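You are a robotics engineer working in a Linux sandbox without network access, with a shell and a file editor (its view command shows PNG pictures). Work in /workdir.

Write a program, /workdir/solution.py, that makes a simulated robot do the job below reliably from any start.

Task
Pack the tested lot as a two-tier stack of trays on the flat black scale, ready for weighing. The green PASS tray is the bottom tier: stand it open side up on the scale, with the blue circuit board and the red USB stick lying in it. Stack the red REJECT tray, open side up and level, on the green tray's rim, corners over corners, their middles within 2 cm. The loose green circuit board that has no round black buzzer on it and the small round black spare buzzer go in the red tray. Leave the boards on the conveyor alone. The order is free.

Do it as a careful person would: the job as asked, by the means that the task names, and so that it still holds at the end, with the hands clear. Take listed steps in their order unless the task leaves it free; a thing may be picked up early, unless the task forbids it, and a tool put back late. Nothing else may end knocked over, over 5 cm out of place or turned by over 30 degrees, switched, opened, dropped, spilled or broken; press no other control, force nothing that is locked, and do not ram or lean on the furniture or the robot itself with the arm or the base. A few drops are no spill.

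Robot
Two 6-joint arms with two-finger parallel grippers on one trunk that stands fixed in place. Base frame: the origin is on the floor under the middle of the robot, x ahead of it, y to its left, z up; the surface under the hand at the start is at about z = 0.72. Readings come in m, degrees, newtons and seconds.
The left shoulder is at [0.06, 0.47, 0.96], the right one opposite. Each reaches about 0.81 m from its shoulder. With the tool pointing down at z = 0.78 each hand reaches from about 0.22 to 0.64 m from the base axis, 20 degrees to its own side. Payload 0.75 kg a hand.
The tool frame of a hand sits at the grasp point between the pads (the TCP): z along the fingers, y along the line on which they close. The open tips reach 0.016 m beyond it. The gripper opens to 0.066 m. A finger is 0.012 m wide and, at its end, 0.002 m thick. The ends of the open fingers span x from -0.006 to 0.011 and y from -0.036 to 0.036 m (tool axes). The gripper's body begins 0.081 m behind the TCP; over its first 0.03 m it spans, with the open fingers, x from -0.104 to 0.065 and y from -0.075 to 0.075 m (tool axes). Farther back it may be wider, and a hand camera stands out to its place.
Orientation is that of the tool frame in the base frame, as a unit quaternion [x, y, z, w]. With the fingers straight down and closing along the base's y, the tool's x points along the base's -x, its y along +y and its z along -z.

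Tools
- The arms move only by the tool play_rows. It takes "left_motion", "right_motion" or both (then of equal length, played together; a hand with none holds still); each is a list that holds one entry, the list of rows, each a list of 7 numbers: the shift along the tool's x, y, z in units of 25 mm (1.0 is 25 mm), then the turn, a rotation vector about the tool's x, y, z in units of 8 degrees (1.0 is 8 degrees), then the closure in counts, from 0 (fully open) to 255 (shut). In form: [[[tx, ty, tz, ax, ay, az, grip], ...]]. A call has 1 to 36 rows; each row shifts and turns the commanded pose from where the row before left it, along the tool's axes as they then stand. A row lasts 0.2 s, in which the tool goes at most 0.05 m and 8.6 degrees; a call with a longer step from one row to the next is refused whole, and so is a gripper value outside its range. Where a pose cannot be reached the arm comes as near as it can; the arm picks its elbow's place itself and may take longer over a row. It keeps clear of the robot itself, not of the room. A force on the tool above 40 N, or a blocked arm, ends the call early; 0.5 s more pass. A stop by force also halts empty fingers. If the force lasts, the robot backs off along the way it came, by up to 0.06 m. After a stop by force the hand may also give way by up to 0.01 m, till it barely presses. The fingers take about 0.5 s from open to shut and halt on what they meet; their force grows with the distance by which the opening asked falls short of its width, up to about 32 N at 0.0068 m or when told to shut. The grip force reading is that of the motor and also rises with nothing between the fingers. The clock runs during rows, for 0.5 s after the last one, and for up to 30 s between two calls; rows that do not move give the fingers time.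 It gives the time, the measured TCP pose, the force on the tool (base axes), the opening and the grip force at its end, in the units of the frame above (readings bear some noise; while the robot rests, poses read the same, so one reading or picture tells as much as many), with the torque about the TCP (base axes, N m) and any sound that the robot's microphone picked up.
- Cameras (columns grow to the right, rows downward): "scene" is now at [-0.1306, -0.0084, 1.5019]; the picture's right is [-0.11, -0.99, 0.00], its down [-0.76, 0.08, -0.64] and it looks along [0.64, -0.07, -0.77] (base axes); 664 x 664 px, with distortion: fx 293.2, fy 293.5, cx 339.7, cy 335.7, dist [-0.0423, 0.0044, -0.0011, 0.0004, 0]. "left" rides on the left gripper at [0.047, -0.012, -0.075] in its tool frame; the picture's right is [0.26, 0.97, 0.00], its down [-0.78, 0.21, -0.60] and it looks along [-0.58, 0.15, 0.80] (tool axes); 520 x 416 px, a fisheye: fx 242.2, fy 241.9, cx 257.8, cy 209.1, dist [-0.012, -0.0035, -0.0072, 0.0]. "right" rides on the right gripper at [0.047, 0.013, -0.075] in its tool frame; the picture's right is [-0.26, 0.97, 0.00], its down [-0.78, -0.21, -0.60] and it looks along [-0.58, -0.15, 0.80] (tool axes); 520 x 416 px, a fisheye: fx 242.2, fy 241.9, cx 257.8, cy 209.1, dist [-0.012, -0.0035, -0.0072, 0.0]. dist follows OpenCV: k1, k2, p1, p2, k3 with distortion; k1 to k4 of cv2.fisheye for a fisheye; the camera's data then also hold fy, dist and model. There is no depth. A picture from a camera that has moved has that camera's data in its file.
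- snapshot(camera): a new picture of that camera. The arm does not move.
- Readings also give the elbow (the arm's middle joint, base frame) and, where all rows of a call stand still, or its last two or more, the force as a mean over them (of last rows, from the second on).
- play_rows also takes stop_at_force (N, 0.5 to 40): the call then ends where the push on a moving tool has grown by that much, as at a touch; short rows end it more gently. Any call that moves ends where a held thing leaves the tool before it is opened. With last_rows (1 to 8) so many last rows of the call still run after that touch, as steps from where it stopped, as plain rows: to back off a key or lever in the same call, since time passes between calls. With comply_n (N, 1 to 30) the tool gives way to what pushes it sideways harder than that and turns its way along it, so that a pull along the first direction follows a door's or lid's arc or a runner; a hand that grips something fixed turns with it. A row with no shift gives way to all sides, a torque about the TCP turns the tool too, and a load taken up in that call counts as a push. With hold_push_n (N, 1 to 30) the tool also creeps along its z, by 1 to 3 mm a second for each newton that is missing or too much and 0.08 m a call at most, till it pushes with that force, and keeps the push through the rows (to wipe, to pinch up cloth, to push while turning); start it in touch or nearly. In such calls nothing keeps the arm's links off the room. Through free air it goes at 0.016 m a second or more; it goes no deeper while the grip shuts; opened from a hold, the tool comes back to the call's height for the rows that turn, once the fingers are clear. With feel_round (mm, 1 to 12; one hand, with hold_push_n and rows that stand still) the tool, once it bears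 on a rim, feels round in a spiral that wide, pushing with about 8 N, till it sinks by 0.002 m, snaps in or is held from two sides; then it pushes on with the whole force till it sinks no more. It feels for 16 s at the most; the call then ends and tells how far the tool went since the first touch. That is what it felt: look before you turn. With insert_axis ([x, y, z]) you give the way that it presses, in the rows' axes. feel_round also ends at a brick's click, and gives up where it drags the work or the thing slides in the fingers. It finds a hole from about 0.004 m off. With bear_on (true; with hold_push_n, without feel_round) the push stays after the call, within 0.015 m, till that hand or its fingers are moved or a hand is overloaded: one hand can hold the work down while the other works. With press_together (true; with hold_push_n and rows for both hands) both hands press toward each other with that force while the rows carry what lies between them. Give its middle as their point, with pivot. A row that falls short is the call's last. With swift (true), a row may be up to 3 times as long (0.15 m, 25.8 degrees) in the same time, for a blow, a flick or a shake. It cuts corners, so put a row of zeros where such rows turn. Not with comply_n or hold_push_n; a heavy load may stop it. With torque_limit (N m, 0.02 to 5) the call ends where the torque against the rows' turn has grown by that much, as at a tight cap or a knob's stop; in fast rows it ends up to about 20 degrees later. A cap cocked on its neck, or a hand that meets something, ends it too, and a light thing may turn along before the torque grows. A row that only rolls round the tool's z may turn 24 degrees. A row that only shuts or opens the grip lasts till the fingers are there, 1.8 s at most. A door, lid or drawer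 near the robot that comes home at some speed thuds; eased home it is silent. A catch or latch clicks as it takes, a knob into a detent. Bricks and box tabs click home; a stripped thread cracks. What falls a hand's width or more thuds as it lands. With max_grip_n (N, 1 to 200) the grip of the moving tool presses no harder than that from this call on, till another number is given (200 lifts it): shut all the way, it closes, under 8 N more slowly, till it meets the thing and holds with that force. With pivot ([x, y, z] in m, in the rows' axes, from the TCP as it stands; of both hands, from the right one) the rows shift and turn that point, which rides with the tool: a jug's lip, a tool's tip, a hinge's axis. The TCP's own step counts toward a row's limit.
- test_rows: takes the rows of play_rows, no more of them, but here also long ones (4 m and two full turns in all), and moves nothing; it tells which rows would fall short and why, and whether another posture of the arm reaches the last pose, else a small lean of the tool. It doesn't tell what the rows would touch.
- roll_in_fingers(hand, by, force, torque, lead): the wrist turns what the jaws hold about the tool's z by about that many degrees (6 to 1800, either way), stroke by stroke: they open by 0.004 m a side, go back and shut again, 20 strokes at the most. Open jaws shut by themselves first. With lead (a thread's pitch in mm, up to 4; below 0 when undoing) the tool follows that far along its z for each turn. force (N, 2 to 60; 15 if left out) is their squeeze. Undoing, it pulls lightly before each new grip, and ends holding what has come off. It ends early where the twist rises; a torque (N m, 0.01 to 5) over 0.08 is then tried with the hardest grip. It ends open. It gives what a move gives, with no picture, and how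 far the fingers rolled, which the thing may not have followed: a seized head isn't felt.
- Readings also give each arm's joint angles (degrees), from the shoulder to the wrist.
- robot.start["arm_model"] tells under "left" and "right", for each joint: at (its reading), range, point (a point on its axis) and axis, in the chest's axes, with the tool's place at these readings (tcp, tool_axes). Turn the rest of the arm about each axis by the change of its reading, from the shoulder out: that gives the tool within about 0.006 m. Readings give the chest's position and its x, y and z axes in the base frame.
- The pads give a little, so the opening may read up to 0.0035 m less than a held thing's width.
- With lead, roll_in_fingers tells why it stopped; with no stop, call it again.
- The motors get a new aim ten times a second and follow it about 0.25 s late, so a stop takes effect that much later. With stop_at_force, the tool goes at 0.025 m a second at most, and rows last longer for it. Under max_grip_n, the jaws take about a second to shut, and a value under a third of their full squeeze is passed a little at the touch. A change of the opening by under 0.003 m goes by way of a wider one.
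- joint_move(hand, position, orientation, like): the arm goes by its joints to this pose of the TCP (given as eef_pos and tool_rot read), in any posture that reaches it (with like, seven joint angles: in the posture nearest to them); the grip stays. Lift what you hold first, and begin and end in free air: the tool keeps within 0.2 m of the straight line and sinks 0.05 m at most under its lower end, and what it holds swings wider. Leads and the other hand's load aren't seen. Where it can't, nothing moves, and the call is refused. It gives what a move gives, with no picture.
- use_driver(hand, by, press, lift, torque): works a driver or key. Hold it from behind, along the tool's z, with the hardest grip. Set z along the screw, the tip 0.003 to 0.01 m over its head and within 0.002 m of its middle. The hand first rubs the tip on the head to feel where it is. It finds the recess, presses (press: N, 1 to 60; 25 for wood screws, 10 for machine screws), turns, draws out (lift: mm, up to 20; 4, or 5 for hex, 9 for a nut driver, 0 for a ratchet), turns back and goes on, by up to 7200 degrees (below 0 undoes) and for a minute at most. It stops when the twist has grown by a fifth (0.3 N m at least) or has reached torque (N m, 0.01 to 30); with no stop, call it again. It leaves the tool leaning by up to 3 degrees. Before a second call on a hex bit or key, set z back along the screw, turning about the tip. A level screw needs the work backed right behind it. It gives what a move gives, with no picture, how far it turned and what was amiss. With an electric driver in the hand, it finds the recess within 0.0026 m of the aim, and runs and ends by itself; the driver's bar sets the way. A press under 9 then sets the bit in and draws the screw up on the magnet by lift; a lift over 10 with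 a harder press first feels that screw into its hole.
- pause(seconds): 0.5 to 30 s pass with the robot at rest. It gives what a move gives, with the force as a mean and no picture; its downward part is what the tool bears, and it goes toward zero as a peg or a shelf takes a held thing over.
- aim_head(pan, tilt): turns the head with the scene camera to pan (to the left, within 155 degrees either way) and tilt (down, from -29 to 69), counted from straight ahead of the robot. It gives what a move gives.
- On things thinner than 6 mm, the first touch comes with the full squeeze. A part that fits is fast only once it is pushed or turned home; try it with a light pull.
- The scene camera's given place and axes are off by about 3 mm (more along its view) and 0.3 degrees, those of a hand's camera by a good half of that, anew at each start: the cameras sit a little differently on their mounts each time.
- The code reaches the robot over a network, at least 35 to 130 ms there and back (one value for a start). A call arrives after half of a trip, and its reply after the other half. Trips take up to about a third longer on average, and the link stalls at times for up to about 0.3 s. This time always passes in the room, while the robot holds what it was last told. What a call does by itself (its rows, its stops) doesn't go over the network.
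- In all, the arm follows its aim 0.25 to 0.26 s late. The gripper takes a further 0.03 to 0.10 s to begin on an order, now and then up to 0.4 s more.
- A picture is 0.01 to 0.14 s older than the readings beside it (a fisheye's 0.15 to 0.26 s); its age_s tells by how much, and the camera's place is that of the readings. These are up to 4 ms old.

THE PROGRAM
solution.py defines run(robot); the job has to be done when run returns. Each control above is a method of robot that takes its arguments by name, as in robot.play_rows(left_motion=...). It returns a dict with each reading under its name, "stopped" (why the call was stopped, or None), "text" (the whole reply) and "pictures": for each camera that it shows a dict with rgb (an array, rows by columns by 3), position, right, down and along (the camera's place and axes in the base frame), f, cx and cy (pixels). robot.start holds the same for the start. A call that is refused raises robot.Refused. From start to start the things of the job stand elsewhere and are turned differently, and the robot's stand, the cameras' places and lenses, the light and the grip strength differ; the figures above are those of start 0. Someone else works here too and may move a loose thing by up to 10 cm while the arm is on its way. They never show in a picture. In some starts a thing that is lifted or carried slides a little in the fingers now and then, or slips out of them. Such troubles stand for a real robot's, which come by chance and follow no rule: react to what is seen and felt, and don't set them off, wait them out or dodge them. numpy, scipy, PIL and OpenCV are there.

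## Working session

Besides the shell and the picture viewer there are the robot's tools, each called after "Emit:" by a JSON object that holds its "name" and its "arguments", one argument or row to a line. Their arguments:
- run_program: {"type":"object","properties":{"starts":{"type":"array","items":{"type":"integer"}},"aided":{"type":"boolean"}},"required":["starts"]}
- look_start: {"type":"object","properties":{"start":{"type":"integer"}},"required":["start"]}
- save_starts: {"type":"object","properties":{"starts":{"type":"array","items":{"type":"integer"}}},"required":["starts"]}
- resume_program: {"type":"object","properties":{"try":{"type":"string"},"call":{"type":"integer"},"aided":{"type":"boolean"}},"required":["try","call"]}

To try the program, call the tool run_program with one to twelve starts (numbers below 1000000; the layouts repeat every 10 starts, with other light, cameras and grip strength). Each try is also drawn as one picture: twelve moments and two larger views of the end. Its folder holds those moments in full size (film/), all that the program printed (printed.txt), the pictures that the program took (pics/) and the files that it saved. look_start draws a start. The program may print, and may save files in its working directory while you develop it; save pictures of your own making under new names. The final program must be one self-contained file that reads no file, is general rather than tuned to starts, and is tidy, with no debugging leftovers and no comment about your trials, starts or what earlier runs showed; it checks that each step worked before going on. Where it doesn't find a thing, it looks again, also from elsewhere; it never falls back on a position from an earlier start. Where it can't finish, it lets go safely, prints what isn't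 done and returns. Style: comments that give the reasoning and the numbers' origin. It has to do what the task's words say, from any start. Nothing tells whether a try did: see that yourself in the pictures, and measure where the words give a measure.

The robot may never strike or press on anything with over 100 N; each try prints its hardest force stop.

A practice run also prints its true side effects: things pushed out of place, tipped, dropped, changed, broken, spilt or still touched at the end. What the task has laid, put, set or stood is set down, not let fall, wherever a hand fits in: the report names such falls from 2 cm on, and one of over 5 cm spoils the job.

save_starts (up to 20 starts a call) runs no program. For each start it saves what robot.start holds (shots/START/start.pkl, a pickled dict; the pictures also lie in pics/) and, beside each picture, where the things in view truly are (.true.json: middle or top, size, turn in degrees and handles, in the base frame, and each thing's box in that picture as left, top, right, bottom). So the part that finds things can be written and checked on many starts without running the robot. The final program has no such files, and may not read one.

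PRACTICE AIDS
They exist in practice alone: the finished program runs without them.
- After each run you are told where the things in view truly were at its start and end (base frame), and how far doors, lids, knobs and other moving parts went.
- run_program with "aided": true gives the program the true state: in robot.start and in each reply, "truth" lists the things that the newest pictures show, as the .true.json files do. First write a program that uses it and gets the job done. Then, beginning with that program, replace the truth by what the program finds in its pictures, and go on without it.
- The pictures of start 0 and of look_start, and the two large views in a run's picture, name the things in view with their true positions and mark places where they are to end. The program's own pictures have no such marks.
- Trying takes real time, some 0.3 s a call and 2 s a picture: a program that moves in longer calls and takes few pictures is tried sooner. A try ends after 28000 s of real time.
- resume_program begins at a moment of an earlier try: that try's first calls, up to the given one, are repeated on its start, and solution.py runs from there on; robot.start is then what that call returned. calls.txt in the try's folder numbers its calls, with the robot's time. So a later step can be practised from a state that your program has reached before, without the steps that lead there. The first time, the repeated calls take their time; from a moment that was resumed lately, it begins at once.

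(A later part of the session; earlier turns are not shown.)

View /workdir/v/a.png

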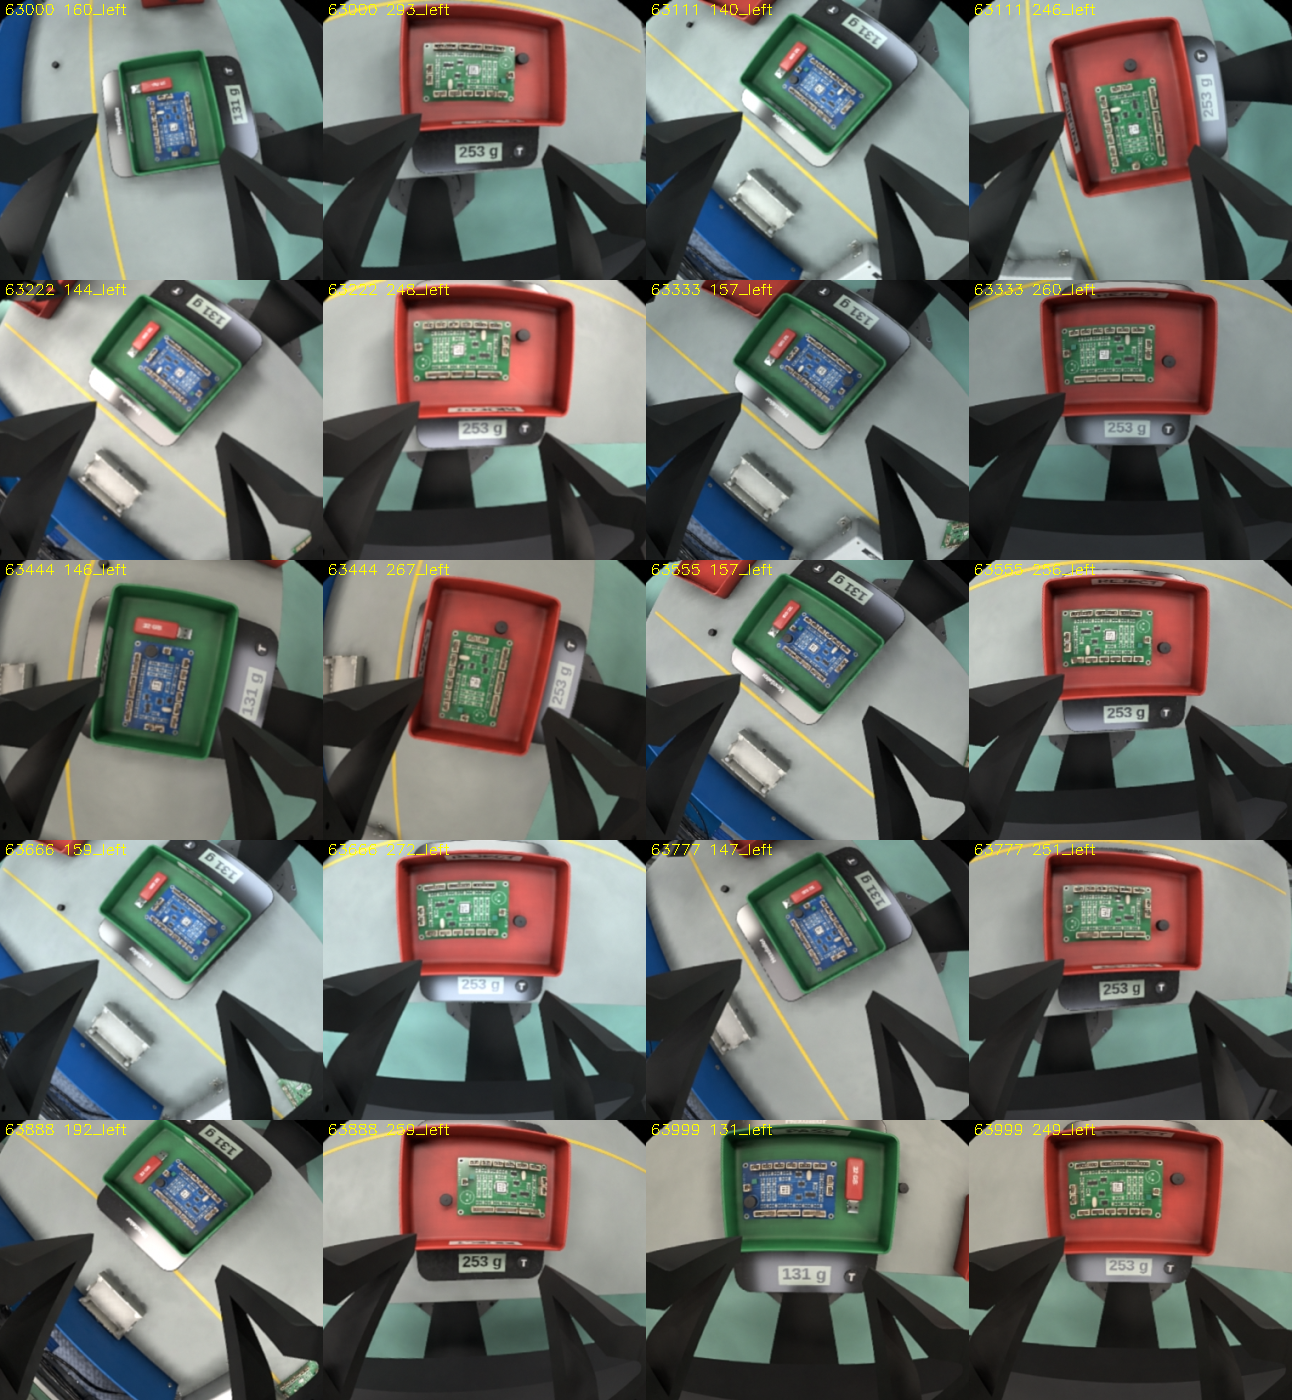

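Emit:
{"name": "run_program", "arguments": {
  "starts": [74000,74111,74222,74333,74444,74555,74666,74777,74888,74999]
}}

```text
start 74000: the program ran to its end; ended at 434 s after 265 calls; force stops 0; side effects: none; picture: runs/055_start74000/film.png
truly, at the start (base frame, m): pass tray middle [0.38, 0.102, 0.737], turned -90.0 degrees; kitchen scale pan top [0.428, -0.098, 0.738], turned -90.0 degrees; circuit board middle [0.546, 0.141, 0.727], turned -89.0 degrees; pass tray top [0.38, 0.102, 0.723], turned -90.0 degrees; usb stick middle [0.474, -0.226, 0.724], turned 5.0 degrees; reject tray middle [0.378, -0.402, 0.737], turned -90.0 degrees; circuit board without a buzzer middle [0.337, 0.368, 0.726], turned -82.0 degrees; reject tray top [0.378, -0.402, 0.723], turned -90.0 degrees; spare buzzer middle [0.612, -0.239, 0.725], turned -11.0 degrees; kitchen scale tare button middle [0.324, -0.153, 0.739], slid to -0.0 (shut 0.0, open 0.002); kitchen scale middle [0.41, -0.098, 0.729], turned -90.0 degrees; black stop button middle [0.6, 0.33, 0.779], slid to -0.0 (shut 0.0, open 0.005); green start button middle [0.6, 0.39, 0.779], slid to -0.0 (shut 0.0, open 0.005); number five board carrier middle [0.63, -0.048, 0.733], turned 0.0 degrees; red emergency stop middle [0.695, 0.335, 0.799], slid to 0.0 (shut 0.0, open 0.008); station selector middle [0.6, 0.455, 0.784], turned to 60.0 degrees (shut 0.0, open 120.0)
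truly, at the end (base frame, m): pass tray middle [0.418, -0.095, 0.755], turned -88.0 degrees; kitchen scale pan top [0.428, -0.098, 0.738], turned -90.0 degrees; pass tray top [0.418, -0.095, 0.741], turned -88.0 degrees; reject tray middle [0.418, -0.093, 0.79], turned 92.0 degrees; circuit board without a buzzer middle [0.42, -0.073, 0.783], turned 2.0 degrees; reject tray top [0.418, -0.093, 0.776], turned 92.0 degrees; spare buzzer middle [0.405, -0.133, 0.782], turned 29.0 degrees; kitchen scale tare button middle [0.324, -0.153, 0.739], slid to -0.0 (shut 0.0, open 0.002); station selector middle [0.6, 0.455, 0.784], turned to 60.0 degrees (shut 0.0, open 120.0); green start button middle [0.6, 0.39, 0.779], slid to -0.0 (shut 0.0, open 0.005); speed dial middle [0.6, 0.525, 0.784], turned to 60.0 degrees (shut 0.0, open 120.0); black stop button middle [0.6, 0.33, 0.779], slid to -0.0 (shut 0.0, open 0.005); direction switch middle [0.6, 0.595, 0.784], turned to 90.0 degrees (shut 0.0, open 90.0); kitchen scale middle [0.41, -0.098, 0.729], turned -90.0 degrees
truly, parts that move: kitchen scale tare button slides from 0 (shut) to 2 (open) mm: -0 at the start, -0 to -0 on the way, -0 at the end; black stop button slides from 0 (shut) to 5 (open) mm: -0 at the start, -0 to -0 on the way, -0 at the end; green start button slides from 0 (shut) to 5 (open) mm: -0 at the start, -0 to -0 on the way, -0 at the end; red emergency stop slides from 0 (shut) to 8 (open) mm: 0 at the start, 0 to 0 on the way, 0 at the end; station selector turns from 0 (shut) to 120 (open) degrees: 60 at the start, 60 to 60 on the way, 60 at the end; speed dial turns from 0 (shut) to 120 (open) degrees: 60 at the start, 60 to 60 on the way, 60 at the end; direction switch turns from 0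 (shut) to 90 (open) degrees: 90 at the start, 90 to 90 on the way, 90 at the end; right near clamp jaw slides from 0 (shut) to 60 (open) mm: 0.3 at the start, 0.3 to 0.3 on the way, 0.3 at the end
Trying again, as the fingers do not get round the buzzer.

start 74111: the program ran to its end; ended at 457 s after 245 calls; force stops 0; side effects: board was dropped, not set down; circuit board was let fall 6 cm into its place; picture: runs/055_start74111/film.png
truly, at the start (base frame, m): pass tray middle [0.354, 0.275, 0.737], turned -91.0 degrees; kitchen scale pan top [0.428, 0.056, 0.738], turned -90.0 degrees; circuit board middle [0.486, 0.192, 0.727], turned 86.0 degrees; pass tray top [0.354, 0.275, 0.723], turned -91.0 degrees; usb stick middle [0.46, -0.325, 0.724], turned -70.0 degrees; reject tray middle [0.35, -0.175, 0.737], turned -90.0 degrees; circuit board without a buzzer middle [0.341, 0.479, 0.726], turned 156.0 degrees; reject tray top [0.35, -0.175, 0.723], turned -90.0 degrees; spare buzzer middle [0.465, -0.251, 0.725], turned -47.0 degrees; kitchen scale tare button middle [0.324, 0.001, 0.739], slid to -0.0 (shut 0.0, open 0.002); black stop button middle [0.6, 0.33, 0.779], slid to -0.0 (shut 0.0, open 0.005); green start button middle [0.6, 0.39, 0.779], slid to -0.0 (shut 0.0, open 0.005); kitchen scale middle [0.41, 0.056, 0.729], turned -90.0 degrees; station selector middle [0.6, 0.455, 0.784], turned to 60.0 degrees (shut 0.0, open 120.0); red emergency stop middle [0.695, 0.335, 0.799], slid to 0.0 (shut 0.0, open 0.008); number five board carrier middle [0.63, 0.106, 0.733], turned 0.0 degrees
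truly, at the end (base frame, m): pass tray middle [0.419, 0.053, 0.755], turned -90.0 degrees; kitchen scale pan top [0.428, 0.056, 0.738], turned -90.0 degrees; pass tray top [0.419, 0.053, 0.741], turned -90.0 degrees; reject tray middle [0.42, 0.053, 0.79], turned 90.0 degrees; circuit board without a buzzer middle [0.423, 0.075, 0.783], turned -1.0 degrees; reject tray top [0.42, 0.053, 0.776], turned 90.0 degrees; spare buzzer middle [0.408, 0.011, 0.782], turned -19.0 degrees; station selector middle [0.6, 0.455, 0.784], turned to 60.0 degrees (shut 0.0, open 120.0); green start button middle [0.6, 0.39, 0.779], slid to -0.0 (shut 0.0, open 0.005); speed dial middle [0.6, 0.525, 0.784], turned to 60.0 degrees (shut 0.0, open 120.0); black stop button middle [0.6, 0.33, 0.779], slid to -0.0 (shut 0.0, open 0.005); direction switch middle [0.6, 0.595, 0.784], turned to 90.0 degrees (shut 0.0, open 90.0); red emergency stop middle [0.695, 0.335, 0.799], slid to 0.0 (shut 0.0, open 0.008)
truly, parts that move: kitchen scale tare button slides from 0 (shut) to 2 (open) mm: -0 at the start, -0 to -0 on the way, -0 at the end; black stop button slides from 0 (shut) to 5 (open) mm: -0 at the start, -0 to -0 on the way, -0 at the end; green start button slides from 0 (shut) to 5 (open) mm: -0 at the start, -0 to -0 on the way, -0 at the end; station selector turns from 0 (shut) to 120 (open) degrees: 60 at the start, 60 to 60 on the way, 60 at the end; red emergency stop slides from 0 (shut) to 8 (open) mm: 0 at the start, 0 to 0 on the way, 0 at the end; speed dial turns from 0 (shut) to 120 (open) degrees: 60 at the start, 60 to 60 on the way, 60 at the end; direction switch turns from 0 (shut) to 90 (open) degrees: 90 at the start, 90 to 90 on the way, 90 at the end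; main switch turns from 0 (shut) to 90 (open) degrees: 90 at the start, 90 to 90 on the way, 90 at the end
Trying again, as a move was stopped in row 3 (left hand): the held thing left the tool; the commanded pose is now the measured one.
Trying again, as a move was stopped in row 9 (right hand): the held thing left the tool; the commanded pose is now the measured one.

start 74222: the program ran to its end; ended at 361 s after 190 calls; force stops 17, the hardest at 60 N; side effects: none; picture: runs/055_start74222/film.png
truly, at the start (base frame, m): pass tray middle [0.294, 0.134, 0.737], turned -89.0 degrees; kitchen scale pan top [0.378, -0.082, 0.738], turned -90.0 degrees; circuit board middle [0.457, 0.101, 0.727], turned 148.0 degrees; pass tray top [0.294, 0.134, 0.723], turned -89.0 degrees; usb stick middle [0.575, -0.283, 0.724], turned -105.0 degrees; reject tray middle [0.365, -0.406, 0.737], turned -90.0 degrees; circuit board without a buzzer middle [0.407, 0.346, 0.726], turned -90.0 degrees; reject tray top [0.365, -0.406, 0.723], turned -90.0 degrees; spare buzzer middle [0.565, -0.17, 0.725], turned -38.0 degrees; kitchen scale tare button middle [0.274, -0.137, 0.739], slid to -0.0 (shut 0.0, open 0.002); kitchen scale middle [0.36, -0.082, 0.729], turned -90.0 degrees; right switch lead middle [0.724, -0.283, 0.853]; right cylinder cable middle [0.732, -0.241, 0.851]; number five board carrier middle [0.58, -0.032, 0.733], turned 0.0 degrees; black stop button middle [0.55, 0.28, 0.779], slid to -0.0 (shut 0.0, open 0.005); right fibre loop middle [0.74, -0.34, 0.829]
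truly, at the end (base frame, m): pass tray middle [0.374, -0.084, 0.755], turned -89.0 degrees; kitchen scale pan top [0.378, -0.082, 0.738], turned -90.0 degrees; circuit board middle [0.375, -0.064, 0.749], turned 180.0 degrees; pass tray top [0.374, -0.084, 0.741], turned -89.0 degrees; usb stick middle [0.619, -0.246, 0.724], turned -100.0 degrees; reject tray middle [0.365, -0.406, 0.737], turned -90.0 degrees; circuit board without a buzzer middle [0.407, 0.346, 0.726], turned -90.0 degrees; reject tray top [0.365, -0.406, 0.723], turned -90.0 degrees; spare buzzer middle [0.565, -0.17, 0.725], turned -38.0 degrees; station selector middle [0.55, 0.405, 0.784], turned to 60.0 degrees (shut 0.0, open 120.0); speed dial middle [0.55, 0.475, 0.784], turned to 60.0 degrees (shut 0.0, open 120.0); kitchen scale tare button middle [0.274, -0.137, 0.739], slid to -0.0 (shut 0.0, open 0.002); green start button middle [0.55, 0.34, 0.779], slid to -0.0 (shut 0.0, open 0.005); direction switch middle [0.55, 0.545, 0.784], turned to 90.0 degrees (shut 0.0, open 90.0); black stop button middle [0.55, 0.28, 0.779], slid to -0.0 (shut 0.0, open 0.005); kitchen scale middle [0.36, -0.082, 0.729], turned -90.0 degrees
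truly, parts that move: kitchen scale tare button slides from 0 (shut) to 2 (open) mm: -0 at the start, -0 to -0 on the way, -0 at the end; black stop button slides from 0 (shut) to 5 (open) mm: -0 at the start, -0 to -0 on the way, -0 at the end; speed dial turns from 0 (shut) to 120 (open) degrees: 60 at the start, 60 to 60 on the way, 60 at the end; station selector turns from 0 (shut) to 120 (open) degrees: 60 at the start, 60 to 60 on the way, 60 at the end; direction switch turns from 0 (shut) to 90 (open) degrees: 90 at the start, 90 to 90 on the way, 90 at the end; green start button slides from 0 (shut) to 5 (open) mm: -0 at the start, -0 to -0 on the way, -0 at the end; main switch turns from 0 (shut) to 90 (open) degrees: 90 at the start, 90 to 90 on the way, 90 at the end; red emergency stop slides from 0 (shut) to 8 (open) mm: 0 at the start, 0 to 0 on the way, 0 at the end
now the measured one.
Trying again, as a move was stopped in row 3 (right hand): the force on the tool passed its limit at 40 N (the readings are from after the stop); the commanded pose is now the measured one.
Trying again, as a move was stopped in row 5 (right hand): the force on the tool passed its limit at 40 N (the readings are from after the stop); the commanded pose is now the measured one.
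Trying again, as a move was stopped in row 4 (right hand): the force on the tool passed its limit at 40 N (the readings are from after the stop); the commanded pose is now the measured one.
Trying again, as a move was stopped in row 5 (right hand): the force on the tool passed its limit at 40 N (the readings are from after the stop); the commanded pose is now the measured one.
Trying again, as a move was stopped in row 3 (right hand): the force on the tool passed its limit at 40 N (the readings are from after the stop); the commanded pose is now the measured one.
Trying again, as a move was stopped in row 1 (right hand): the force on the tool passed its limit at 49 N (the readings are from after the stop); the commanded pose is now the measured one.
Trying again, as a move was stopped in row 3 (right hand): the force on the tool passed its limit at 40 N (the readings are from after the stop); the commanded pose is now the measured one.
Trying again, as a move was stopped in row 4 (right hand): the force on the tool passed its limit at 40 N (the readings are from after the stop); the commanded pose is now the measured one.
Trying again, as a move was stopped in row 5 (right hand): the force on the tool passed its limit at 40 N (the readings are from after the stop); the commanded pose is now the measured one.
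Trying again, as a move was stopped in row 6 (right hand): the force on the tool passed its limit at 40 N (the readings are from after the stop); the commanded pose is now the measured one.
Trying again, as a move was stopped in row 3 (right hand): the force on the tool passed its limit at 40 N (the readings are from after the stop); the commanded pose is now the measured one.
Trying again, as a move was stopped in row 3 (right hand): the force on the tool passed its limit at 40 N (the readings are from after the stop); the commanded pose is now the measured one.
Not done: putting the buzzer in the red tray.
Not done: putting the USB stick in the green tray.
Not done: putting the red tray on the green tray.
Not done: putting the green board in the red tray.

start 74333: the program ran to its end; ended at 386 s after 228 calls; force stops 0; side effects: none; picture: runs/055_start74333/film.png
truly, at the start (base frame, m): pass tray middle [0.294, 0.219, 0.737], turned 76.0 degrees; kitchen scale pan top [0.378, 0.023, 0.738], turned -90.0 degrees; circuit board middle [0.45, 0.228, 0.727], turned 155.0 degrees; pass tray top [0.294, 0.219, 0.723], turned 76.0 degrees; usb stick middle [0.375, -0.301, 0.724], turned 65.0 degrees; reject tray middle [0.3, -0.158, 0.737], turned -90.0 degrees; circuit board without a buzzer middle [0.392, 0.421, 0.726], turned -134.0 degrees; reject tray top [0.3, -0.158, 0.723], turned -90.0 degrees; spare buzzer middle [0.562, -0.117, 0.725], turned 47.0 degrees; kitchen scale tare button middle [0.274, -0.032, 0.739], slid to -0.0 (shut 0.0, open 0.002); kitchen scale middle [0.36, 0.023, 0.729], turned -90.0 degrees; black stop button middle [0.55, 0.28, 0.779], slid to -0.0 (shut 0.0, open 0.005); green start button middle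 [0.55, 0.34, 0.779], slid to -0.0 (shut 0.0, open 0.005); station selector middle [0.55, 0.405, 0.784], turned to 60.0 degrees (shut 0.0, open 120.0); red emergency stop middle [0.645, 0.285, 0.799], slid to 0.0 (shut 0.0, open 0.008); speed dial middle [0.55, 0.475, 0.784], turned to 60.0 degrees (shut 0.0, open 120.0)
truly, at the end (base frame, m): pass tray middle [0.373, 0.019, 0.755], turned 90.0 degrees; kitchen scale pan top [0.378, 0.023, 0.738], turned -90.0 degrees; pass tray top [0.373, 0.019, 0.741], turned 90.0 degrees; usb stick middle [0.378, -0.025, 0.746], turned 1.0 degrees; reject tray middle [0.374, 0.022, 0.79], turned -89.0 degrees; circuit board without a buzzer middle [0.371, 0.043, 0.783], turned -180.0 degrees; reject tray top [0.374, 0.022, 0.776], turned -89.0 degrees; spare buzzer middle [0.366, -0.015, 0.782], turned 107.0 degrees; speed dial middle [0.55, 0.475, 0.784], turned to 60.0 degrees (shut 0.0, open 120.0); station selector middle [0.55, 0.405, 0.784], turned to 60.0 degrees (shut 0.0, open 120.0); direction switch middle [0.55, 0.545, 0.784], turned to 90.0 degrees (shut 0.0, open 90.0); green start button middle [0.55, 0.34, 0.779], slid to -0.0 (shut 0.0, open 0.005); black stop button middle [0.55, 0.28, 0.779], slid to -0.0 (shut 0.0, open 0.005); kitchen scale tare button middle [0.274, -0.032, 0.739], slid to -0.0 (shut 0.0, open 0.002); red emergency stop middle [0.645, 0.285, 0.799], slid to 0.0 (shut 0.0, open 0.008); blue spot switch middle [0.645, 0.615, 0.784], turned to 90.0 degrees (shut 0.0, open 90.0)
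truly, parts that move: kitchen scale tare button slides from 0 (shut) to 2 (open) mm: -0 at the start, -0 to -0 on the way, -0 at the end; black stop button slides from 0 (shut) to 5 (open) mm: -0 at the start, -0 to -0 on the way, -0 at the end; green start button slides from 0 (shut) to 5 (open) mm: -0 at the start, -0 to -0 on the way, -0 at the end; station selector turns from 0 (shut) to 120 (open) degrees: 60 at the start, 60 to 60 on the way, 60 at the end; red emergency stop slides from 0 (shut) to 8 (open) mm: 0 at the start, 0 to 0 on the way, 0 at the end; speed dial turns from 0 (shut) to 120 (open) degrees: 60 at the start, 60 to 60 on the way, 60 at the end; direction switch turns from 0 (shut) to 90 (open) degrees: 90 at the start, 90 to 90 on the way, 90 at the end; main switch turns from 0 (shut) to 90 (open) degrees: 90 at the start, 90 to 90 on the way, 90 at the end

start 74444: the program ran to its end; ended at 411 s after 244 calls; force stops 0; side effects: none; picture: runs/055_start74444/film.png
truly, at the start (base frame, m): pass tray middle [0.38, 0.154, 0.737], turned -90.0 degrees; kitchen scale pan top [0.428, -0.046, 0.738], turned -90.0 degrees; circuit board middle [0.495, 0.171, 0.727], turned 0.0 degrees; pass tray top [0.38, 0.154, 0.723], turned -90.0 degrees; usb stick middle [0.571, -0.342, 0.724], turned 155.0 degrees; reject tray middle [0.36, -0.314, 0.737], turned -90.0 degrees; circuit board without a buzzer middle [0.414, 0.321, 0.726], turned 144.0 degrees; reject tray top [0.36, -0.314, 0.723], turned -90.0 degrees; kitchen scale tare button middle [0.324, -0.101, 0.739], slid to -0.0 (shut 0.0, open 0.002); kitchen scale middle [0.41, -0.046, 0.729], turned -90.0 degrees; black stop button middle [0.6, 0.33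, 0.779], slid to -0.0 (shut 0.0, open 0.005); number five board carrier middle [0.63, 0.004, 0.733], turned 0.0 degrees; green start button middle [0.6, 0.39, 0.779], slid to -0.0 (shut 0.0, open 0.005)
truly, at the end (base frame, m): pass tray middle [0.42, -0.046, 0.755], turned -91.0 degrees; kitchen scale pan top [0.428, -0.046, 0.738], turned -90.0 degrees; pass tray top [0.42, -0.046, 0.741], turned -91.0 degrees; reject tray middle [0.421, -0.046, 0.79], turned 90.0 degrees; circuit board without a buzzer middle [0.422, -0.066, 0.783], turned 180.0 degrees; reject tray top [0.421, -0.046, 0.776], turned 90.0 degrees; spare buzzer middle [0.407, 0.001, 0.782], turned 30.0 degrees; station selector middle [0.6, 0.455, 0.784], turned to 60.0 degrees (shut 0.0, open 120.0); kitchen scale tare button middle [0.324, -0.101, 0.739], slid to -0.0 (shut 0.0, open 0.002); green start button middle [0.6, 0.39, 0.779], slid to -0.0 (shut 0.0, open 0.005); speed dial middle [0.6, 0.525, 0.784], turned to 60.0 degrees (shut 0.0, open 120.0); black stop button middle [0.6, 0.33, 0.779], slid to -0.0 (shut 0.0, open 0.005); direction switch middle [0.6, 0.595, 0.784], turned to 90.0 degrees (shut 0.0, open 90.0); kitchen scale middle [0.41, -0.046, 0.729], turned -90.0 degrees
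truly, parts that move: kitchen scale tare button slides from 0 (shut) to 2 (open) mm: -0 at the start, -0 to -0 on the way, -0 at the end; black stop button slides from 0 (shut) to 5 (open) mm: -0 at the start, -0 to -0 on the way, -0 at the end; green start button slides from 0 (shut) to 5 (open) mm: -0 at the start, -0 to -0 on the way, -0 at the end; station selector turns from 0 (shut) to 120 (open) degrees: 60 at the start, 60 to 60 on the way, 60 at the end; speed dial turns from 0 (shut) to 120 (open) degrees: 60 at the start, 60 to 60 on the way, 60 at the end; direction switch turns from 0 (shut) to 90 (open) degrees: 90 at the start, 90 to 90 on the way, 90 at the end; main switch turns from 0 (shut) to 90 (open) degrees: 90 at the start, 90 to 90 on the way, 90 at the end; red emergency stop slides from 0 (shut) to 8 (open) mm: 0 at the start, 0 to 0 on the way, 0 at the end
Trying again, as a move was stopped in row 11 (right hand): the held thing left the tool; the commanded pose is now the measured one.

start 74555: the program ran to its end; ended at 379 s after 216 calls; force stops 0; side effects: none; picture: runs/055_start74555/film.png
truly, at the start (base frame, m): pass tray middle [0.304, 0.098, 0.737], turned -175.0 degrees; kitchen scale pan top [0.378, -0.09, 0.738], turned -90.0 degrees; circuit board middle [0.526, 0.157, 0.727], turned 91.0 degrees; pass tray top [0.304, 0.098, 0.723], turned -175.0 degrees; usb stick middle [0.496, -0.336, 0.724], turned -40.0 degrees; reject tray middle [0.331, -0.336, 0.737], turned -90.0 degrees; circuit board without a buzzer middle [0.305, 0.235, 0.726], turned -52.0 degrees; reject tray top [0.331, -0.336, 0.723], turned -90.0 degrees; spare buzzer middle [0.45, -0.24, 0.725], turned 177.0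 degrees; kitchen scale middle [0.36, -0.09, 0.729], turned -90.0 degrees; right switch lead middle [0.724, -0.233, 0.853]; kitchen scale tare button middle [0.274, -0.145, 0.739], slid to -0.0 (shut 0.0, open 0.002); right cylinder cable middle [0.732, -0.191, 0.851]; right fibre loop middle [0.74, -0.29, 0.829]; number five board carrier middle [0.58, -0.04, 0.733], turned 0.0 degrees; right second amplifier lead middle [0.742, -0.384, 0.822]
truly, at the end (base frame, m): pass tray middle [0.375, -0.088, 0.755], turned -89.0 degrees; kitchen scale pan top [0.378, -0.09, 0.738], turned -90.0 degrees; pass tray top [0.375, -0.088, 0.741], turned -89.0 degrees; reject tray middle [0.376, -0.087, 0.79], turned -89.0 degrees; circuit board without a buzzer middle [0.377, -0.069, 0.783], turned 1.0 degrees; reject tray top [0.376, -0.087, 0.776], turned -89.0 degrees; spare buzzer middle [0.365, -0.127, 0.782], turned -153.0 degrees; station selector middle [0.55, 0.455, 0.784], turned to 60.0 degrees (shut 0.0, open 120.0); green start button middle [0.55, 0.39, 0.779], slid to -0.0 (shut 0.0, open 0.005); speed dial middle [0.55, 0.525, 0.784], turned to 60.0 degrees (shut 0.0, open 120.0); kitchen scale tare button middle [0.274, -0.145, 0.739], slid to -0.0 (shut 0.0, open 0.002); black stop button middle [0.55, 0.33, 0.779], slid to -0.0 (shut 0.0, open 0.005); kitchen scale middle [0.36, -0.09, 0.729], turned -90.0 degrees; main switch middle [0.55, 0.665, 0.784], turned to 90.0 degrees (shut 0.0, open 90.0); red emergency stop middle [0.645, 0.335, 0.799], slid to 0.0 (shut 0.0, open 0.008)
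truly, parts that move: kitchen scale tare button slides from 0 (shut) to 2 (open) mm: -0 at the start, -0 to -0 on the way, -0 at the end; station selector turns from 0 (shut) to 120 (open) degrees: 60 at the start, 60 to 60 on the way, 60 at the end; green start button slides from 0 (shut) to 5 (open) mm: -0 at the start, -0 to -0 on the way, -0 at the end; speed dial turns from 0 (shut) to 120 (open) degrees: 60 at the start, 60 to 60 on the way, 60 at the end; black stop button slides from 0 (shut) to 5 (open) mm: -0 at the start, -0 to -0 on the way, -0 at the end; red emergency stop slides from 0 (shut) to 8 (open) mm: 0 at the start, 0 to 0 on the way, 0 at the end; main switch turns from 0 (shut) to 90 (open) degrees: 90 at the start, 90 to 90 on the way, 90 at the end; direction switch turns from 0 (shut) to 90 (open) degrees: 90 at the start, 90 to 90 on the way, 90 at the end

start 74666: the program ran to its end; ended at 445 s after 274 calls; force stops 0; side effects: none; picture: runs/055_start74666/film.png
truly, at the start (base frame, m): pass tray middle [0.383, 0.231, 0.737], turned 100.0 degrees; kitchen scale pan top [0.428, 0.041, 0.738], turned -90.0 degrees; circuit board middle [0.546, 0.221, 0.727], turned 145.0 degrees; pass tray top [0.383, 0.231, 0.723], turned 100.0 degrees; usb stick middle [0.52, -0.351, 0.724], turned -8.0 degrees; reject tray middle [0.377, -0.272, 0.737], turned -90.0 degrees; circuit board without a buzzer middle [0.473, 0.396, 0.726], turned -7.0 degrees; reject tray top [0.377, -0.272, 0.723], turned -90.0 degrees; spare buzzer middle [0.526, -0.144, 0.725], turned 100.0 degrees; kitchen scale tare button middle [0.324, -0.014, 0.739], slid to -0.0 (shut 0.0, open 0.002); kitchen scale middle [0.41, 0.041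, 0.729], turned -90.0 degrees; black stop button middle [0.6, 0.33, 0.779], slid to -0.0 (shut 0.0, open 0.005); green start button middle [0.6, 0.39, 0.779], slid to -0.0 (shut 0.0, open 0.005); number five board carrier middle [0.63, 0.091, 0.733], turned 0.0 degrees; right cylinder cable middle [0.782, -0.191, 0.851]; right switch lead middle [0.774, -0.233, 0.853]
truly, at the end (base frame, m): pass tray middle [0.416, 0.042, 0.755], turned 89.0 degrees; kitchen scale pan top [0.428, 0.041, 0.738], turned -90.0 degrees; pass tray top [0.416, 0.042, 0.741], turned 89.0 degrees; reject tray middle [0.419, 0.042, 0.79], turned -90.0 degrees; circuit board without a buzzer middle [0.421, 0.063, 0.787], turned 0.0 degrees; reject tray top [0.419, 0.042, 0.776], turned -90.0 degrees; spare buzzer middle [0.409, 0.01, 0.783], turned 130.0 degrees; station selector middle [0.6, 0.455, 0.784], turned to 60.0 degrees (shut 0.0, open 120.0); green start button middle [0.6, 0.39, 0.779], slid to -0.0 (shut 0.0, open 0.005); speed dial middle [0.6, 0.525, 0.784], turned to 60.0 degrees (shut 0.0, open 120.0); black stop button middle [0.6, 0.33, 0.779], slid to -0.0 (shut 0.0, open 0.005); direction switch middle [0.6, 0.595, 0.784], turned to 90.0 degrees (shut 0.0, open 90.0); kitchen scale tare button middle [0.324, -0.014, 0.739], slid to -0.0 (shut 0.0, open 0.002)
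truly, parts that move: kitchen scale tare button slides from 0 (shut) to 2 (open) mm: -0 at the start, -0 to -0 on the way, -0 at the end; black stop button slides from 0 (shut) to 5 (open) mm: -0 at the start, -0 to -0 on the way, -0 at the end; green start button slides from 0 (shut) to 5 (open) mm: -0 at the start, -0 to -0 on the way, -0 at the end; station selector turns from 0 (shut) to 120 (open) degrees: 60 at the start, 60 to 60 on the way, 60 at the end; speed dial turns from 0 (shut) to 120 (open) degrees: 60 at the start, 60 to 60 on the way, 60 at the end; direction switch turns from 0 (shut) to 90 (open) degrees: 90 at the start, 90 to 90 on the way, 90 at the end; main switch turns from 0 (shut) to 90 (open) degrees: 90 at the start, 90 to 90 on the way, 90 at the end; red emergency stop slides from 0 (shut) to 8 (open) mm: 0 at the start, 0 to 0 on the way, 0 at the end

start 74777: the program ran to its end; ended at 405 s after 223 calls; force stops 0; side effects: none; picture: runs/055_start74777/film.png
truly, at the start (base frame, m): pass tray middle [0.363, 0.213, 0.737], turned -174.0 degrees; kitchen scale pan top [0.378, -0.116, 0.738], turned -90.0 degrees; circuit board middle [0.468, 0.099, 0.727], turned 90.0 degrees; pass tray top [0.363, 0.213, 0.723], turned -174.0 degrees; usb stick middle [0.514, -0.249, 0.724], turned -29.0 degrees; reject tray middle [0.346, -0.367, 0.737], turned -90.0 degrees; circuit board without a buzzer middle [0.368, 0.357, 0.726], turned 174.0 degrees; reject tray top [0.346, -0.367, 0.723], turned -90.0 degrees; spare buzzer middle [0.462, -0.26, 0.725], turned 29.0 degrees; black stop button middle [0.55, 0.28, 0.779], slid to -0.0 (shut 0.0, open 0.005); kitchen scale tare button middle [0.274,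 -0.171, 0.739], slid to -0.0 (shut 0.0, open 0.002); kitchen scale middle [0.36, -0.116, 0.729], turned -90.0 degrees; green start button middle [0.55, 0.34, 0.779], slid to -0.0 (shut 0.0, open 0.005); red emergency stop middle [0.645, 0.285, 0.799], slid to 0.0 (shut 0.0, open 0.008); station selector middle [0.55, 0.405, 0.784], turned to 60.0 degrees (shut 0.0, open 120.0); left switch lead middle [0.724, 0.217, 0.853]
truly, at the end (base frame, m): pass tray middle [0.367, -0.117, 0.755], turned 88.0 degrees; kitchen scale pan top [0.378, -0.116, 0.738], turned -90.0 degrees; pass tray top [0.367, -0.117, 0.741], turned 88.0 degrees; reject tray middle [0.368, -0.116, 0.79], turned 88.0 degrees; circuit board without a buzzer middle [0.372, -0.096, 0.783], turned 179.0 degrees; reject tray top [0.368, -0.116, 0.776], turned 88.0 degrees; spare buzzer middle [0.383, -0.153, 0.782], turned 28.0 degrees; kitchen scale tare button middle [0.274, -0.171, 0.739], slid to -0.0 (shut 0.0, open 0.002); station selector middle [0.55, 0.405, 0.784], turned to 60.0 degrees (shut 0.0, open 120.0); speed dial middle [0.55, 0.475, 0.784], turned to 60.0 degrees (shut 0.0, open 120.0); green start button middle [0.55, 0.34, 0.779], slid to -0.0 (shut 0.0, open 0.005); direction switch middle [0.55, 0.545, 0.784], turned to 90.0 degrees (shut 0.0, open 90.0); kitchen scale middle [0.36, -0.116, 0.729], turned -90.0 degrees; black stop button middle [0.55, 0.28, 0.779], slid to -0.0 (shut 0.0, open 0.005); red emergency stop middle [0.645, 0.285, 0.799], slid to 0.0 (shut 0.0, open 0.008); blue spot switch middle [0.645, 0.615, 0.784], turned to 90.0 degrees (shut 0.0, open 90.0)
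truly, parts that move: black stop button slides from 0 (shut) to 5 (open) mm: -0 at the start, -0 to -0 on the way, -0 at the end; kitchen scale tare button slides from 0 (shut) to 2 (open) mm: -0 at the start, -0 to -0 on the way, -0 at the end; green start button slides from 0 (shut) to 5 (open) mm: -0 at the start, -0 to -0 on the way, -0 at the end; red emergency stop slides from 0 (shut) to 8 (open) mm: 0 at the start, 0 to 0 on the way, 0 at the end; station selector turns from 0 (shut) to 120 (open) degrees: 60 at the start, 60 to 60 on the way, 60 at the end; speed dial turns from 0 (shut) to 120 (open) degrees: 60 at the start, 60 to 60 on the way, 60 at the end; direction switch turns from 0 (shut) to 90 (open) degrees: 90 at the start, 90 to 90 on the way, 90 at the end; right near clamp jaw slides from 0 (shut) to 60 (open) mm: 0.3 at the start, 0.3 to 0.3 on the way, 0.3 at the end

start 74888: the program ran to its end; ended at 394 s after 217 calls; force stops 0; side effects: none; picture: runs/055_start74888/film.png
truly, at the start (base frame, m): pass tray middle [0.298, 0.158, 0.737], turned 100.0 degrees; kitchen scale pan top [0.407, -0.05, 0.738], turned -90.0 degrees; circuit board middle [0.483, 0.155, 0.727], turned 113.0 degrees; pass tray top [0.298, 0.158, 0.723], turned 100.0 degrees; usb stick middle [0.465, -0.292, 0.724], turned -173.0 degrees; reject tray middle [0.299, -0.365, 0.737], turned -90.0 degrees; circuit board without a buzzer middle [0.455, 0.359, 0.726], turned -85.0 degrees; reject tray top [0.299, -0.365, 0.723], turned -90.0 degrees; spare buzzer middle [0.537, -0.135, 0.725], turned 171.0 degrees; kitchen scale tare button middle [0.303, -0.105, 0.739], slid to -0.0 (shut 0.0, open 0.002); kitchen scale middle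 [0.389, -0.05, 0.729], turned -90.0 degrees; black stop button middle [0.55, 0.28, 0.779], slid to -0.0 (shut 0.0, open 0.005); number five board carrier middle [0.609, 0.0, 0.733], turned 0.0 degrees; green start button middle [0.55, 0.34, 0.779], slid to -0.0 (shut 0.0, open 0.005); red emergency stop middle [0.645, 0.285, 0.799], slid to 0.0 (shut 0.0, open 0.008); station selector middle [0.55, 0.405, 0.784], turned to 60.0 degrees (shut 0.0, open 120.0)
truly, at the end (base frame, m): pass tray middle [0.398, -0.047, 0.755], turned 90.0 degrees; kitchen scale pan top [0.407, -0.05, 0.738], turned -90.0 degrees; pass tray top [0.398, -0.047, 0.741], turned 90.0 degrees; reject tray middle [0.398, -0.046, 0.79], turned 90.0 degrees; circuit board without a buzzer middle [0.4, -0.025, 0.783], turned -180.0 degrees; reject tray top [0.398, -0.046, 0.776], turned 90.0 degrees; spare buzzer middle [0.385, -0.086, 0.782], turned -158.0 degrees; speed dial middle [0.55, 0.475, 0.784], turned to 60.0 degrees (shut 0.0, open 120.0); station selector middle [0.55, 0.405, 0.784], turned to 60.0 degrees (shut 0.0, open 120.0); direction switch middle [0.55, 0.545, 0.784], turned to 90.0 degrees (shut 0.0, open 90.0); green start button middle [0.55, 0.34, 0.779], slid to -0.0 (shut 0.0, open 0.005); black stop button middle [0.55, 0.28, 0.779], slid to -0.0 (shut 0.0, open 0.005); kitchen scale tare button middle [0.303, -0.105, 0.739], slid to -0.0 (shut 0.0, open 0.002); red emergency stop middle [0.645, 0.285, 0.799], slid to 0.0 (shut 0.0, open 0.008); kitchen scale middle [0.389, -0.05, 0.729], turned -90.0 degrees; blue spot switch middle [0.645, 0.615, 0.784], turned to 90.0 degrees (shut 0.0, open 90.0)
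truly, parts that move: kitchen scale tare button slides from 0 (shut) to 2 (open) mm: -0 at the start, -0 to -0 on the way, -0 at the end; black stop button slides from 0 (shut) to 5 (open) mm: -0 at the start, -0 to -0 on the way, -0 at the end; green start button slides from 0 (shut) to 5 (open) mm: -0 at the start, -0 to -0 on the way, -0 at the end; red emergency stop slides from 0 (shut) to 8 (open) mm: 0 at the start, 0 to 0 on the way, 0 at the end; station selector turns from 0 (shut) to 120 (open) degrees: 60 at the start, 60 to 60 on the way, 60 at the end; speed dial turns from 0 (shut) to 120 (open) degrees: 60 at the start, 60 to 60 on the way, 60 at the end; direction switch turns from 0 (shut) to 90 (open) degrees: 90 at the start, 90 to 90 on the way, 90 at the end; main switch turns from 0 (shut) to 90 (open) degrees: 90 at the start, 90 to 90 on the way, 90 at the end

start 74999: the program ran to its end; ended at 379 s after 223 calls; force stops 0; side effects: none; picture: runs/055_start74999/film.png
truly, at the start (base frame, m): pass tray middle [0.347, 0.221, 0.737], turned -107.0 degrees; kitchen scale pan top [0.395, 0.0, 0.738], turned -90.0 degrees; circuit board middle [0.597, 0.196, 0.727], turned -130.0 degrees; pass tray top [0.347, 0.221, 0.723], turned -107.0 degrees; usb stick middle [0.568, -0.347, 0.724], turned 168.0 degrees; reject tray middle [0.36, -0.296, 0.737], turned -90.0 degrees; circuit board without a buzzer middle [0.477, 0.331, 0.726], turned 7.0 degrees; reject tray top [0.36, -0.296, 0.723], turned -90.0 degrees; spare buzzer middle [0.401, -0.111, 0.725], turned 0.0 degrees; kitchen scale tare button middle [0.291, -0.055, 0.739], slid to -0.0 (shut 0.0, open 0.002); kitchen scale middle [0.377, 0.0, 0.729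], turned -90.0 degrees; number five board carrier middle [0.597, 0.05, 0.733], turned 0.0 degrees; right switch lead middle [0.774, -0.233, 0.853]; right cylinder cable middle [0.782, -0.191, 0.851]; black stop button middle [0.6, 0.33, 0.779], slid to -0.0 (shut 0.0, open 0.005); right amplifier lead middle [0.786, -0.057, 0.814]
truly, at the end (base frame, m): pass tray middle [0.391, -0.002, 0.755], turned -90.0 degrees; kitchen scale pan top [0.395, 0.0, 0.738], turned -90.0 degrees; pass tray top [0.391, -0.002, 0.741], turned -90.0 degrees; reject tray middle [0.391, -0.001, 0.79], turned -90.0 degrees; circuit board without a buzzer middle [0.392, 0.018, 0.783], turned -1.0 degrees; reject tray top [0.391, -0.001, 0.776], turned -90.0 degrees; spare buzzer middle [0.405, -0.04, 0.782], turned -1.0 degrees; station selector middle [0.6, 0.455, 0.784], turned to 60.0 degrees (shut 0.0, open 120.0); green start button middle [0.6, 0.39, 0.779], slid to -0.0 (shut 0.0, open 0.005); speed dial middle [0.6, 0.525, 0.784], turned to 60.0 degrees (shut 0.0, open 120.0); black stop button middle [0.6, 0.33, 0.779], slid to -0.0 (shut 0.0, open 0.005); direction switch middle [0.6, 0.595, 0.784], turned to 90.0 degrees (shut 0.0, open 90.0); kitchen scale tare button middle [0.291, -0.055, 0.739], slid to -0.0 (shut 0.0, open 0.002); red emergency stop middle [0.695, 0.335, 0.799], slid to 0.0 (shut 0.0, open 0.008)
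truly, parts that move: kitchen scale tare button slides from 0 (shut) to 2 (open) mm: -0 at the start, -0 to -0 on the way, -0 at the end; black stop button slides from 0 (shut) to 5 (open) mm: -0 at the start, -0 to -0 on the way, -0 at the end; station selector turns from 0 (shut) to 120 (open) degrees: 60 at the start, 60 to 60 on the way, 60 at the end; green start button slides from 0 (shut) to 5 (open) mm: -0 at the start, -0 to -0 on the way, -0 at the end; speed dial turns from 0 (shut) to 120 (open) degrees: 60 at the start, 60 to 60 on the way, 60 at the end; direction switch turns from 0 (shut) to 90 (open) degrees: 90 at the start, 90 to 90 on the way, 90 at the end; main switch turns from 0 (shut) to 90 (open) degrees: 90 at the start, 90 to 90 on the way, 90 at the end; red emergency stop slides from 0 (shut) to 8 (open) mm: 0 at the start, 0 to 0 on the way, 0 at the end
```

```bash
cd /workdir; cd runs/055_start74222 && ls; cut -c1-170 printed.txt; wc -l calls.txt; sed -n 1,400p calls.txt | cut -c1-150 | sed -n 38,130p
```

```text
calls.txt
film
film.png
pics
printed.txt
solution.py
Trying again, as a move was stopped in row 1 (right hand): the force on the tool passed its limit at 50 N (the readings are from after the stop); the commanded pose is no
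Trying again, as a move was stopped in row 1 (right hand): the force on the tool passed its limit at 40 N (the readings are from after the stop); the commanded pose is no
Trying again, as a move was stopped in row 1 (right hand): the force on the tool passed its limit at 49 N (the readings are from after the stop); the commanded pose is no
Trying again, as a move was stopped in row 6 (right hand): the force on the tool passed its limit at 60 N (the readings are from after the stop); the commanded pose is no
Trying again, as a move was stopped in row 3 (right hand): the force on the tool passed its limit at 40 N (the readings are from after the stop); the commanded pose is no
Trying again, as a move was stopped in row 3 (right hand): the force on the tool passed its limit at 40 N (the readings are from after the stop); the commanded pose is no
Trying again, as a move was stopped in row 5 (right hand): the force on the tool passed its limit at 40 N (the readings are from after the stop); the commanded pose is no
Trying again, as a move was stopped in row 4 (right hand): the force on the tool passed its limit at 40 N (the readings are from after the stop); the commanded pose is no
Trying again, as a move was stopped in row 5 (right hand): the force on the tool passed its limit at 40 N (the readings are from after the stop); the commanded pose is no
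Trying again, as a move was stopped in row 3 (right hand): the force on the tool passed its limit at 40 N (the readings are from after the stop); the commanded pose is no
Trying again, as a move was stopped in row 1 (right hand): the force on the tool passed its limit at 49 N (the readings are from after the stop); the commanded pose is no
Trying again, as a move was stopped in row 3 (right hand): the force on the tool passed its limit at 40 N (the readings are from after the stop); the commanded pose is no
Trying again, as a move was stopped in row 4 (right hand): the force on the tool passed its limit at 40 N (the readings are from after the stop); the commanded pose is no
Trying again, as a move was stopped in row 5 (right hand): the force on the tool passed its limit at 40 N (the readings are from after the stop); the commanded pose is no
Trying again, as a move was stopped in row 6 (right hand): the force on the tool passed its limit at 40 N (the readings are from after the stop); the commanded pose is no
Trying again, as a move was stopped in row 3 (right hand): the force on the tool passed its limit at 40 N (the readings are from after the stop); the commanded pose is no
Trying again, as a move was stopped in row 3 (right hand): the force on the tool passed its limit at 40 N (the readings are from after the stop); the commanded pose is no
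Not done: putting the buzzer in the red tray.
Not done: putting the USB stick in the green tray.
Not done: putting the red tray on the green tray.
Not done: putting the green board in the red tray.
190 calls.txt
38 69.2 s play_rows
39 69.2 s snapshot
40 71.3 s play_rows
41 71.4 s snapshot
42 73.8 s play_rows
43 75.0 s play_rows
44 76.5 s play_rows
45 76.6 s snapshot
46 78.8 s play_rows
47 86.6 s play_rows
48 88.2 s play_rows
49 89.7 s play_rows
50 89.8 s snapshot
51 91.5 s play_rows
52 91.5 s snapshot
53 92.5 s play_rows
54 93.3 s joint_move
55 94.1 s play_rows
56 94.9 s joint_move
57 96.7 s play_rows
58 101.6 s play_rows
59 101.7 s snapshot
60 112.7 s play_rows
61 113.5 s play_rows
62 113.5 s snapshot
63 121.5 s play_rows
64 126.5 s play_rows
65 128.0 s play_rows
66 128.1 s snapshot
67 130.0 s play_rows
68 130.1 s snapshot
69 131.1 s play_rows
70 132.1 s joint_move
71 133.9 s play_rows
72 139.1 s play_rows
73 139.1 s snapshot
74 149.7 s play_rows
75 150.5 s play_rows
76 150.5 s snapshot
77 154.5 s play_rows
78 156.0 s play_rows
79 156.2 s snapshot
80 158.2 s play_rows
81 159.4 s play_rows
82 161.0 s play_rows
83 161.1 s snapshot
84 163.1 s play_rows
85 163.1 s snapshot
86 164.3 s play_rows
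87 165.9 s play_rows
88 167.1 s play_rows
89 168.2 s play_rows
90 169.4 s play_rows
91 170.6 s play_rows
92 171.7 s play_rows
93 172.9 s play_rows
94 173.9 s play_rows
95 175.1 s play_rows
96 179.5 s play_rows
97 179.6 s snapshot
98 180.8 s play_rows
99 182.7 s play_rows
100 184.1 s play_rows
101 185.3 s play_rows
102 186.4 s play_rows
103 187.6 s play_rows
104 188.8 s play_rows
105 189.9 s play_rows
106 191.1 s play_rows
107 192.1 s play_rows
108 193.3 s play_rows
109 195.4 s play_rows
110 197.4 s play_rows
111 202.4 s play_rows
112 202.5 s snapshot
113 210.6 s play_rows
114 210.6 s snapshot
115 217.5 s play_rows
116 217.6 s snapshot
117 222.8 s play_rows
118 224.4 s play_rows
119 224.4 s snapshot
120 226.2 s play_rows
121 226.3 s snapshot
122 227.5 s play_rows
123 229.3 s play_rows
124 230.6 s joint_move
125 232.2 s play_rows
126 237.8 s play_rows
127 237.8 s snapshot
128 249.5 s play_rows
129 250.2 s play_rows
130 250.3 s snapshot
```

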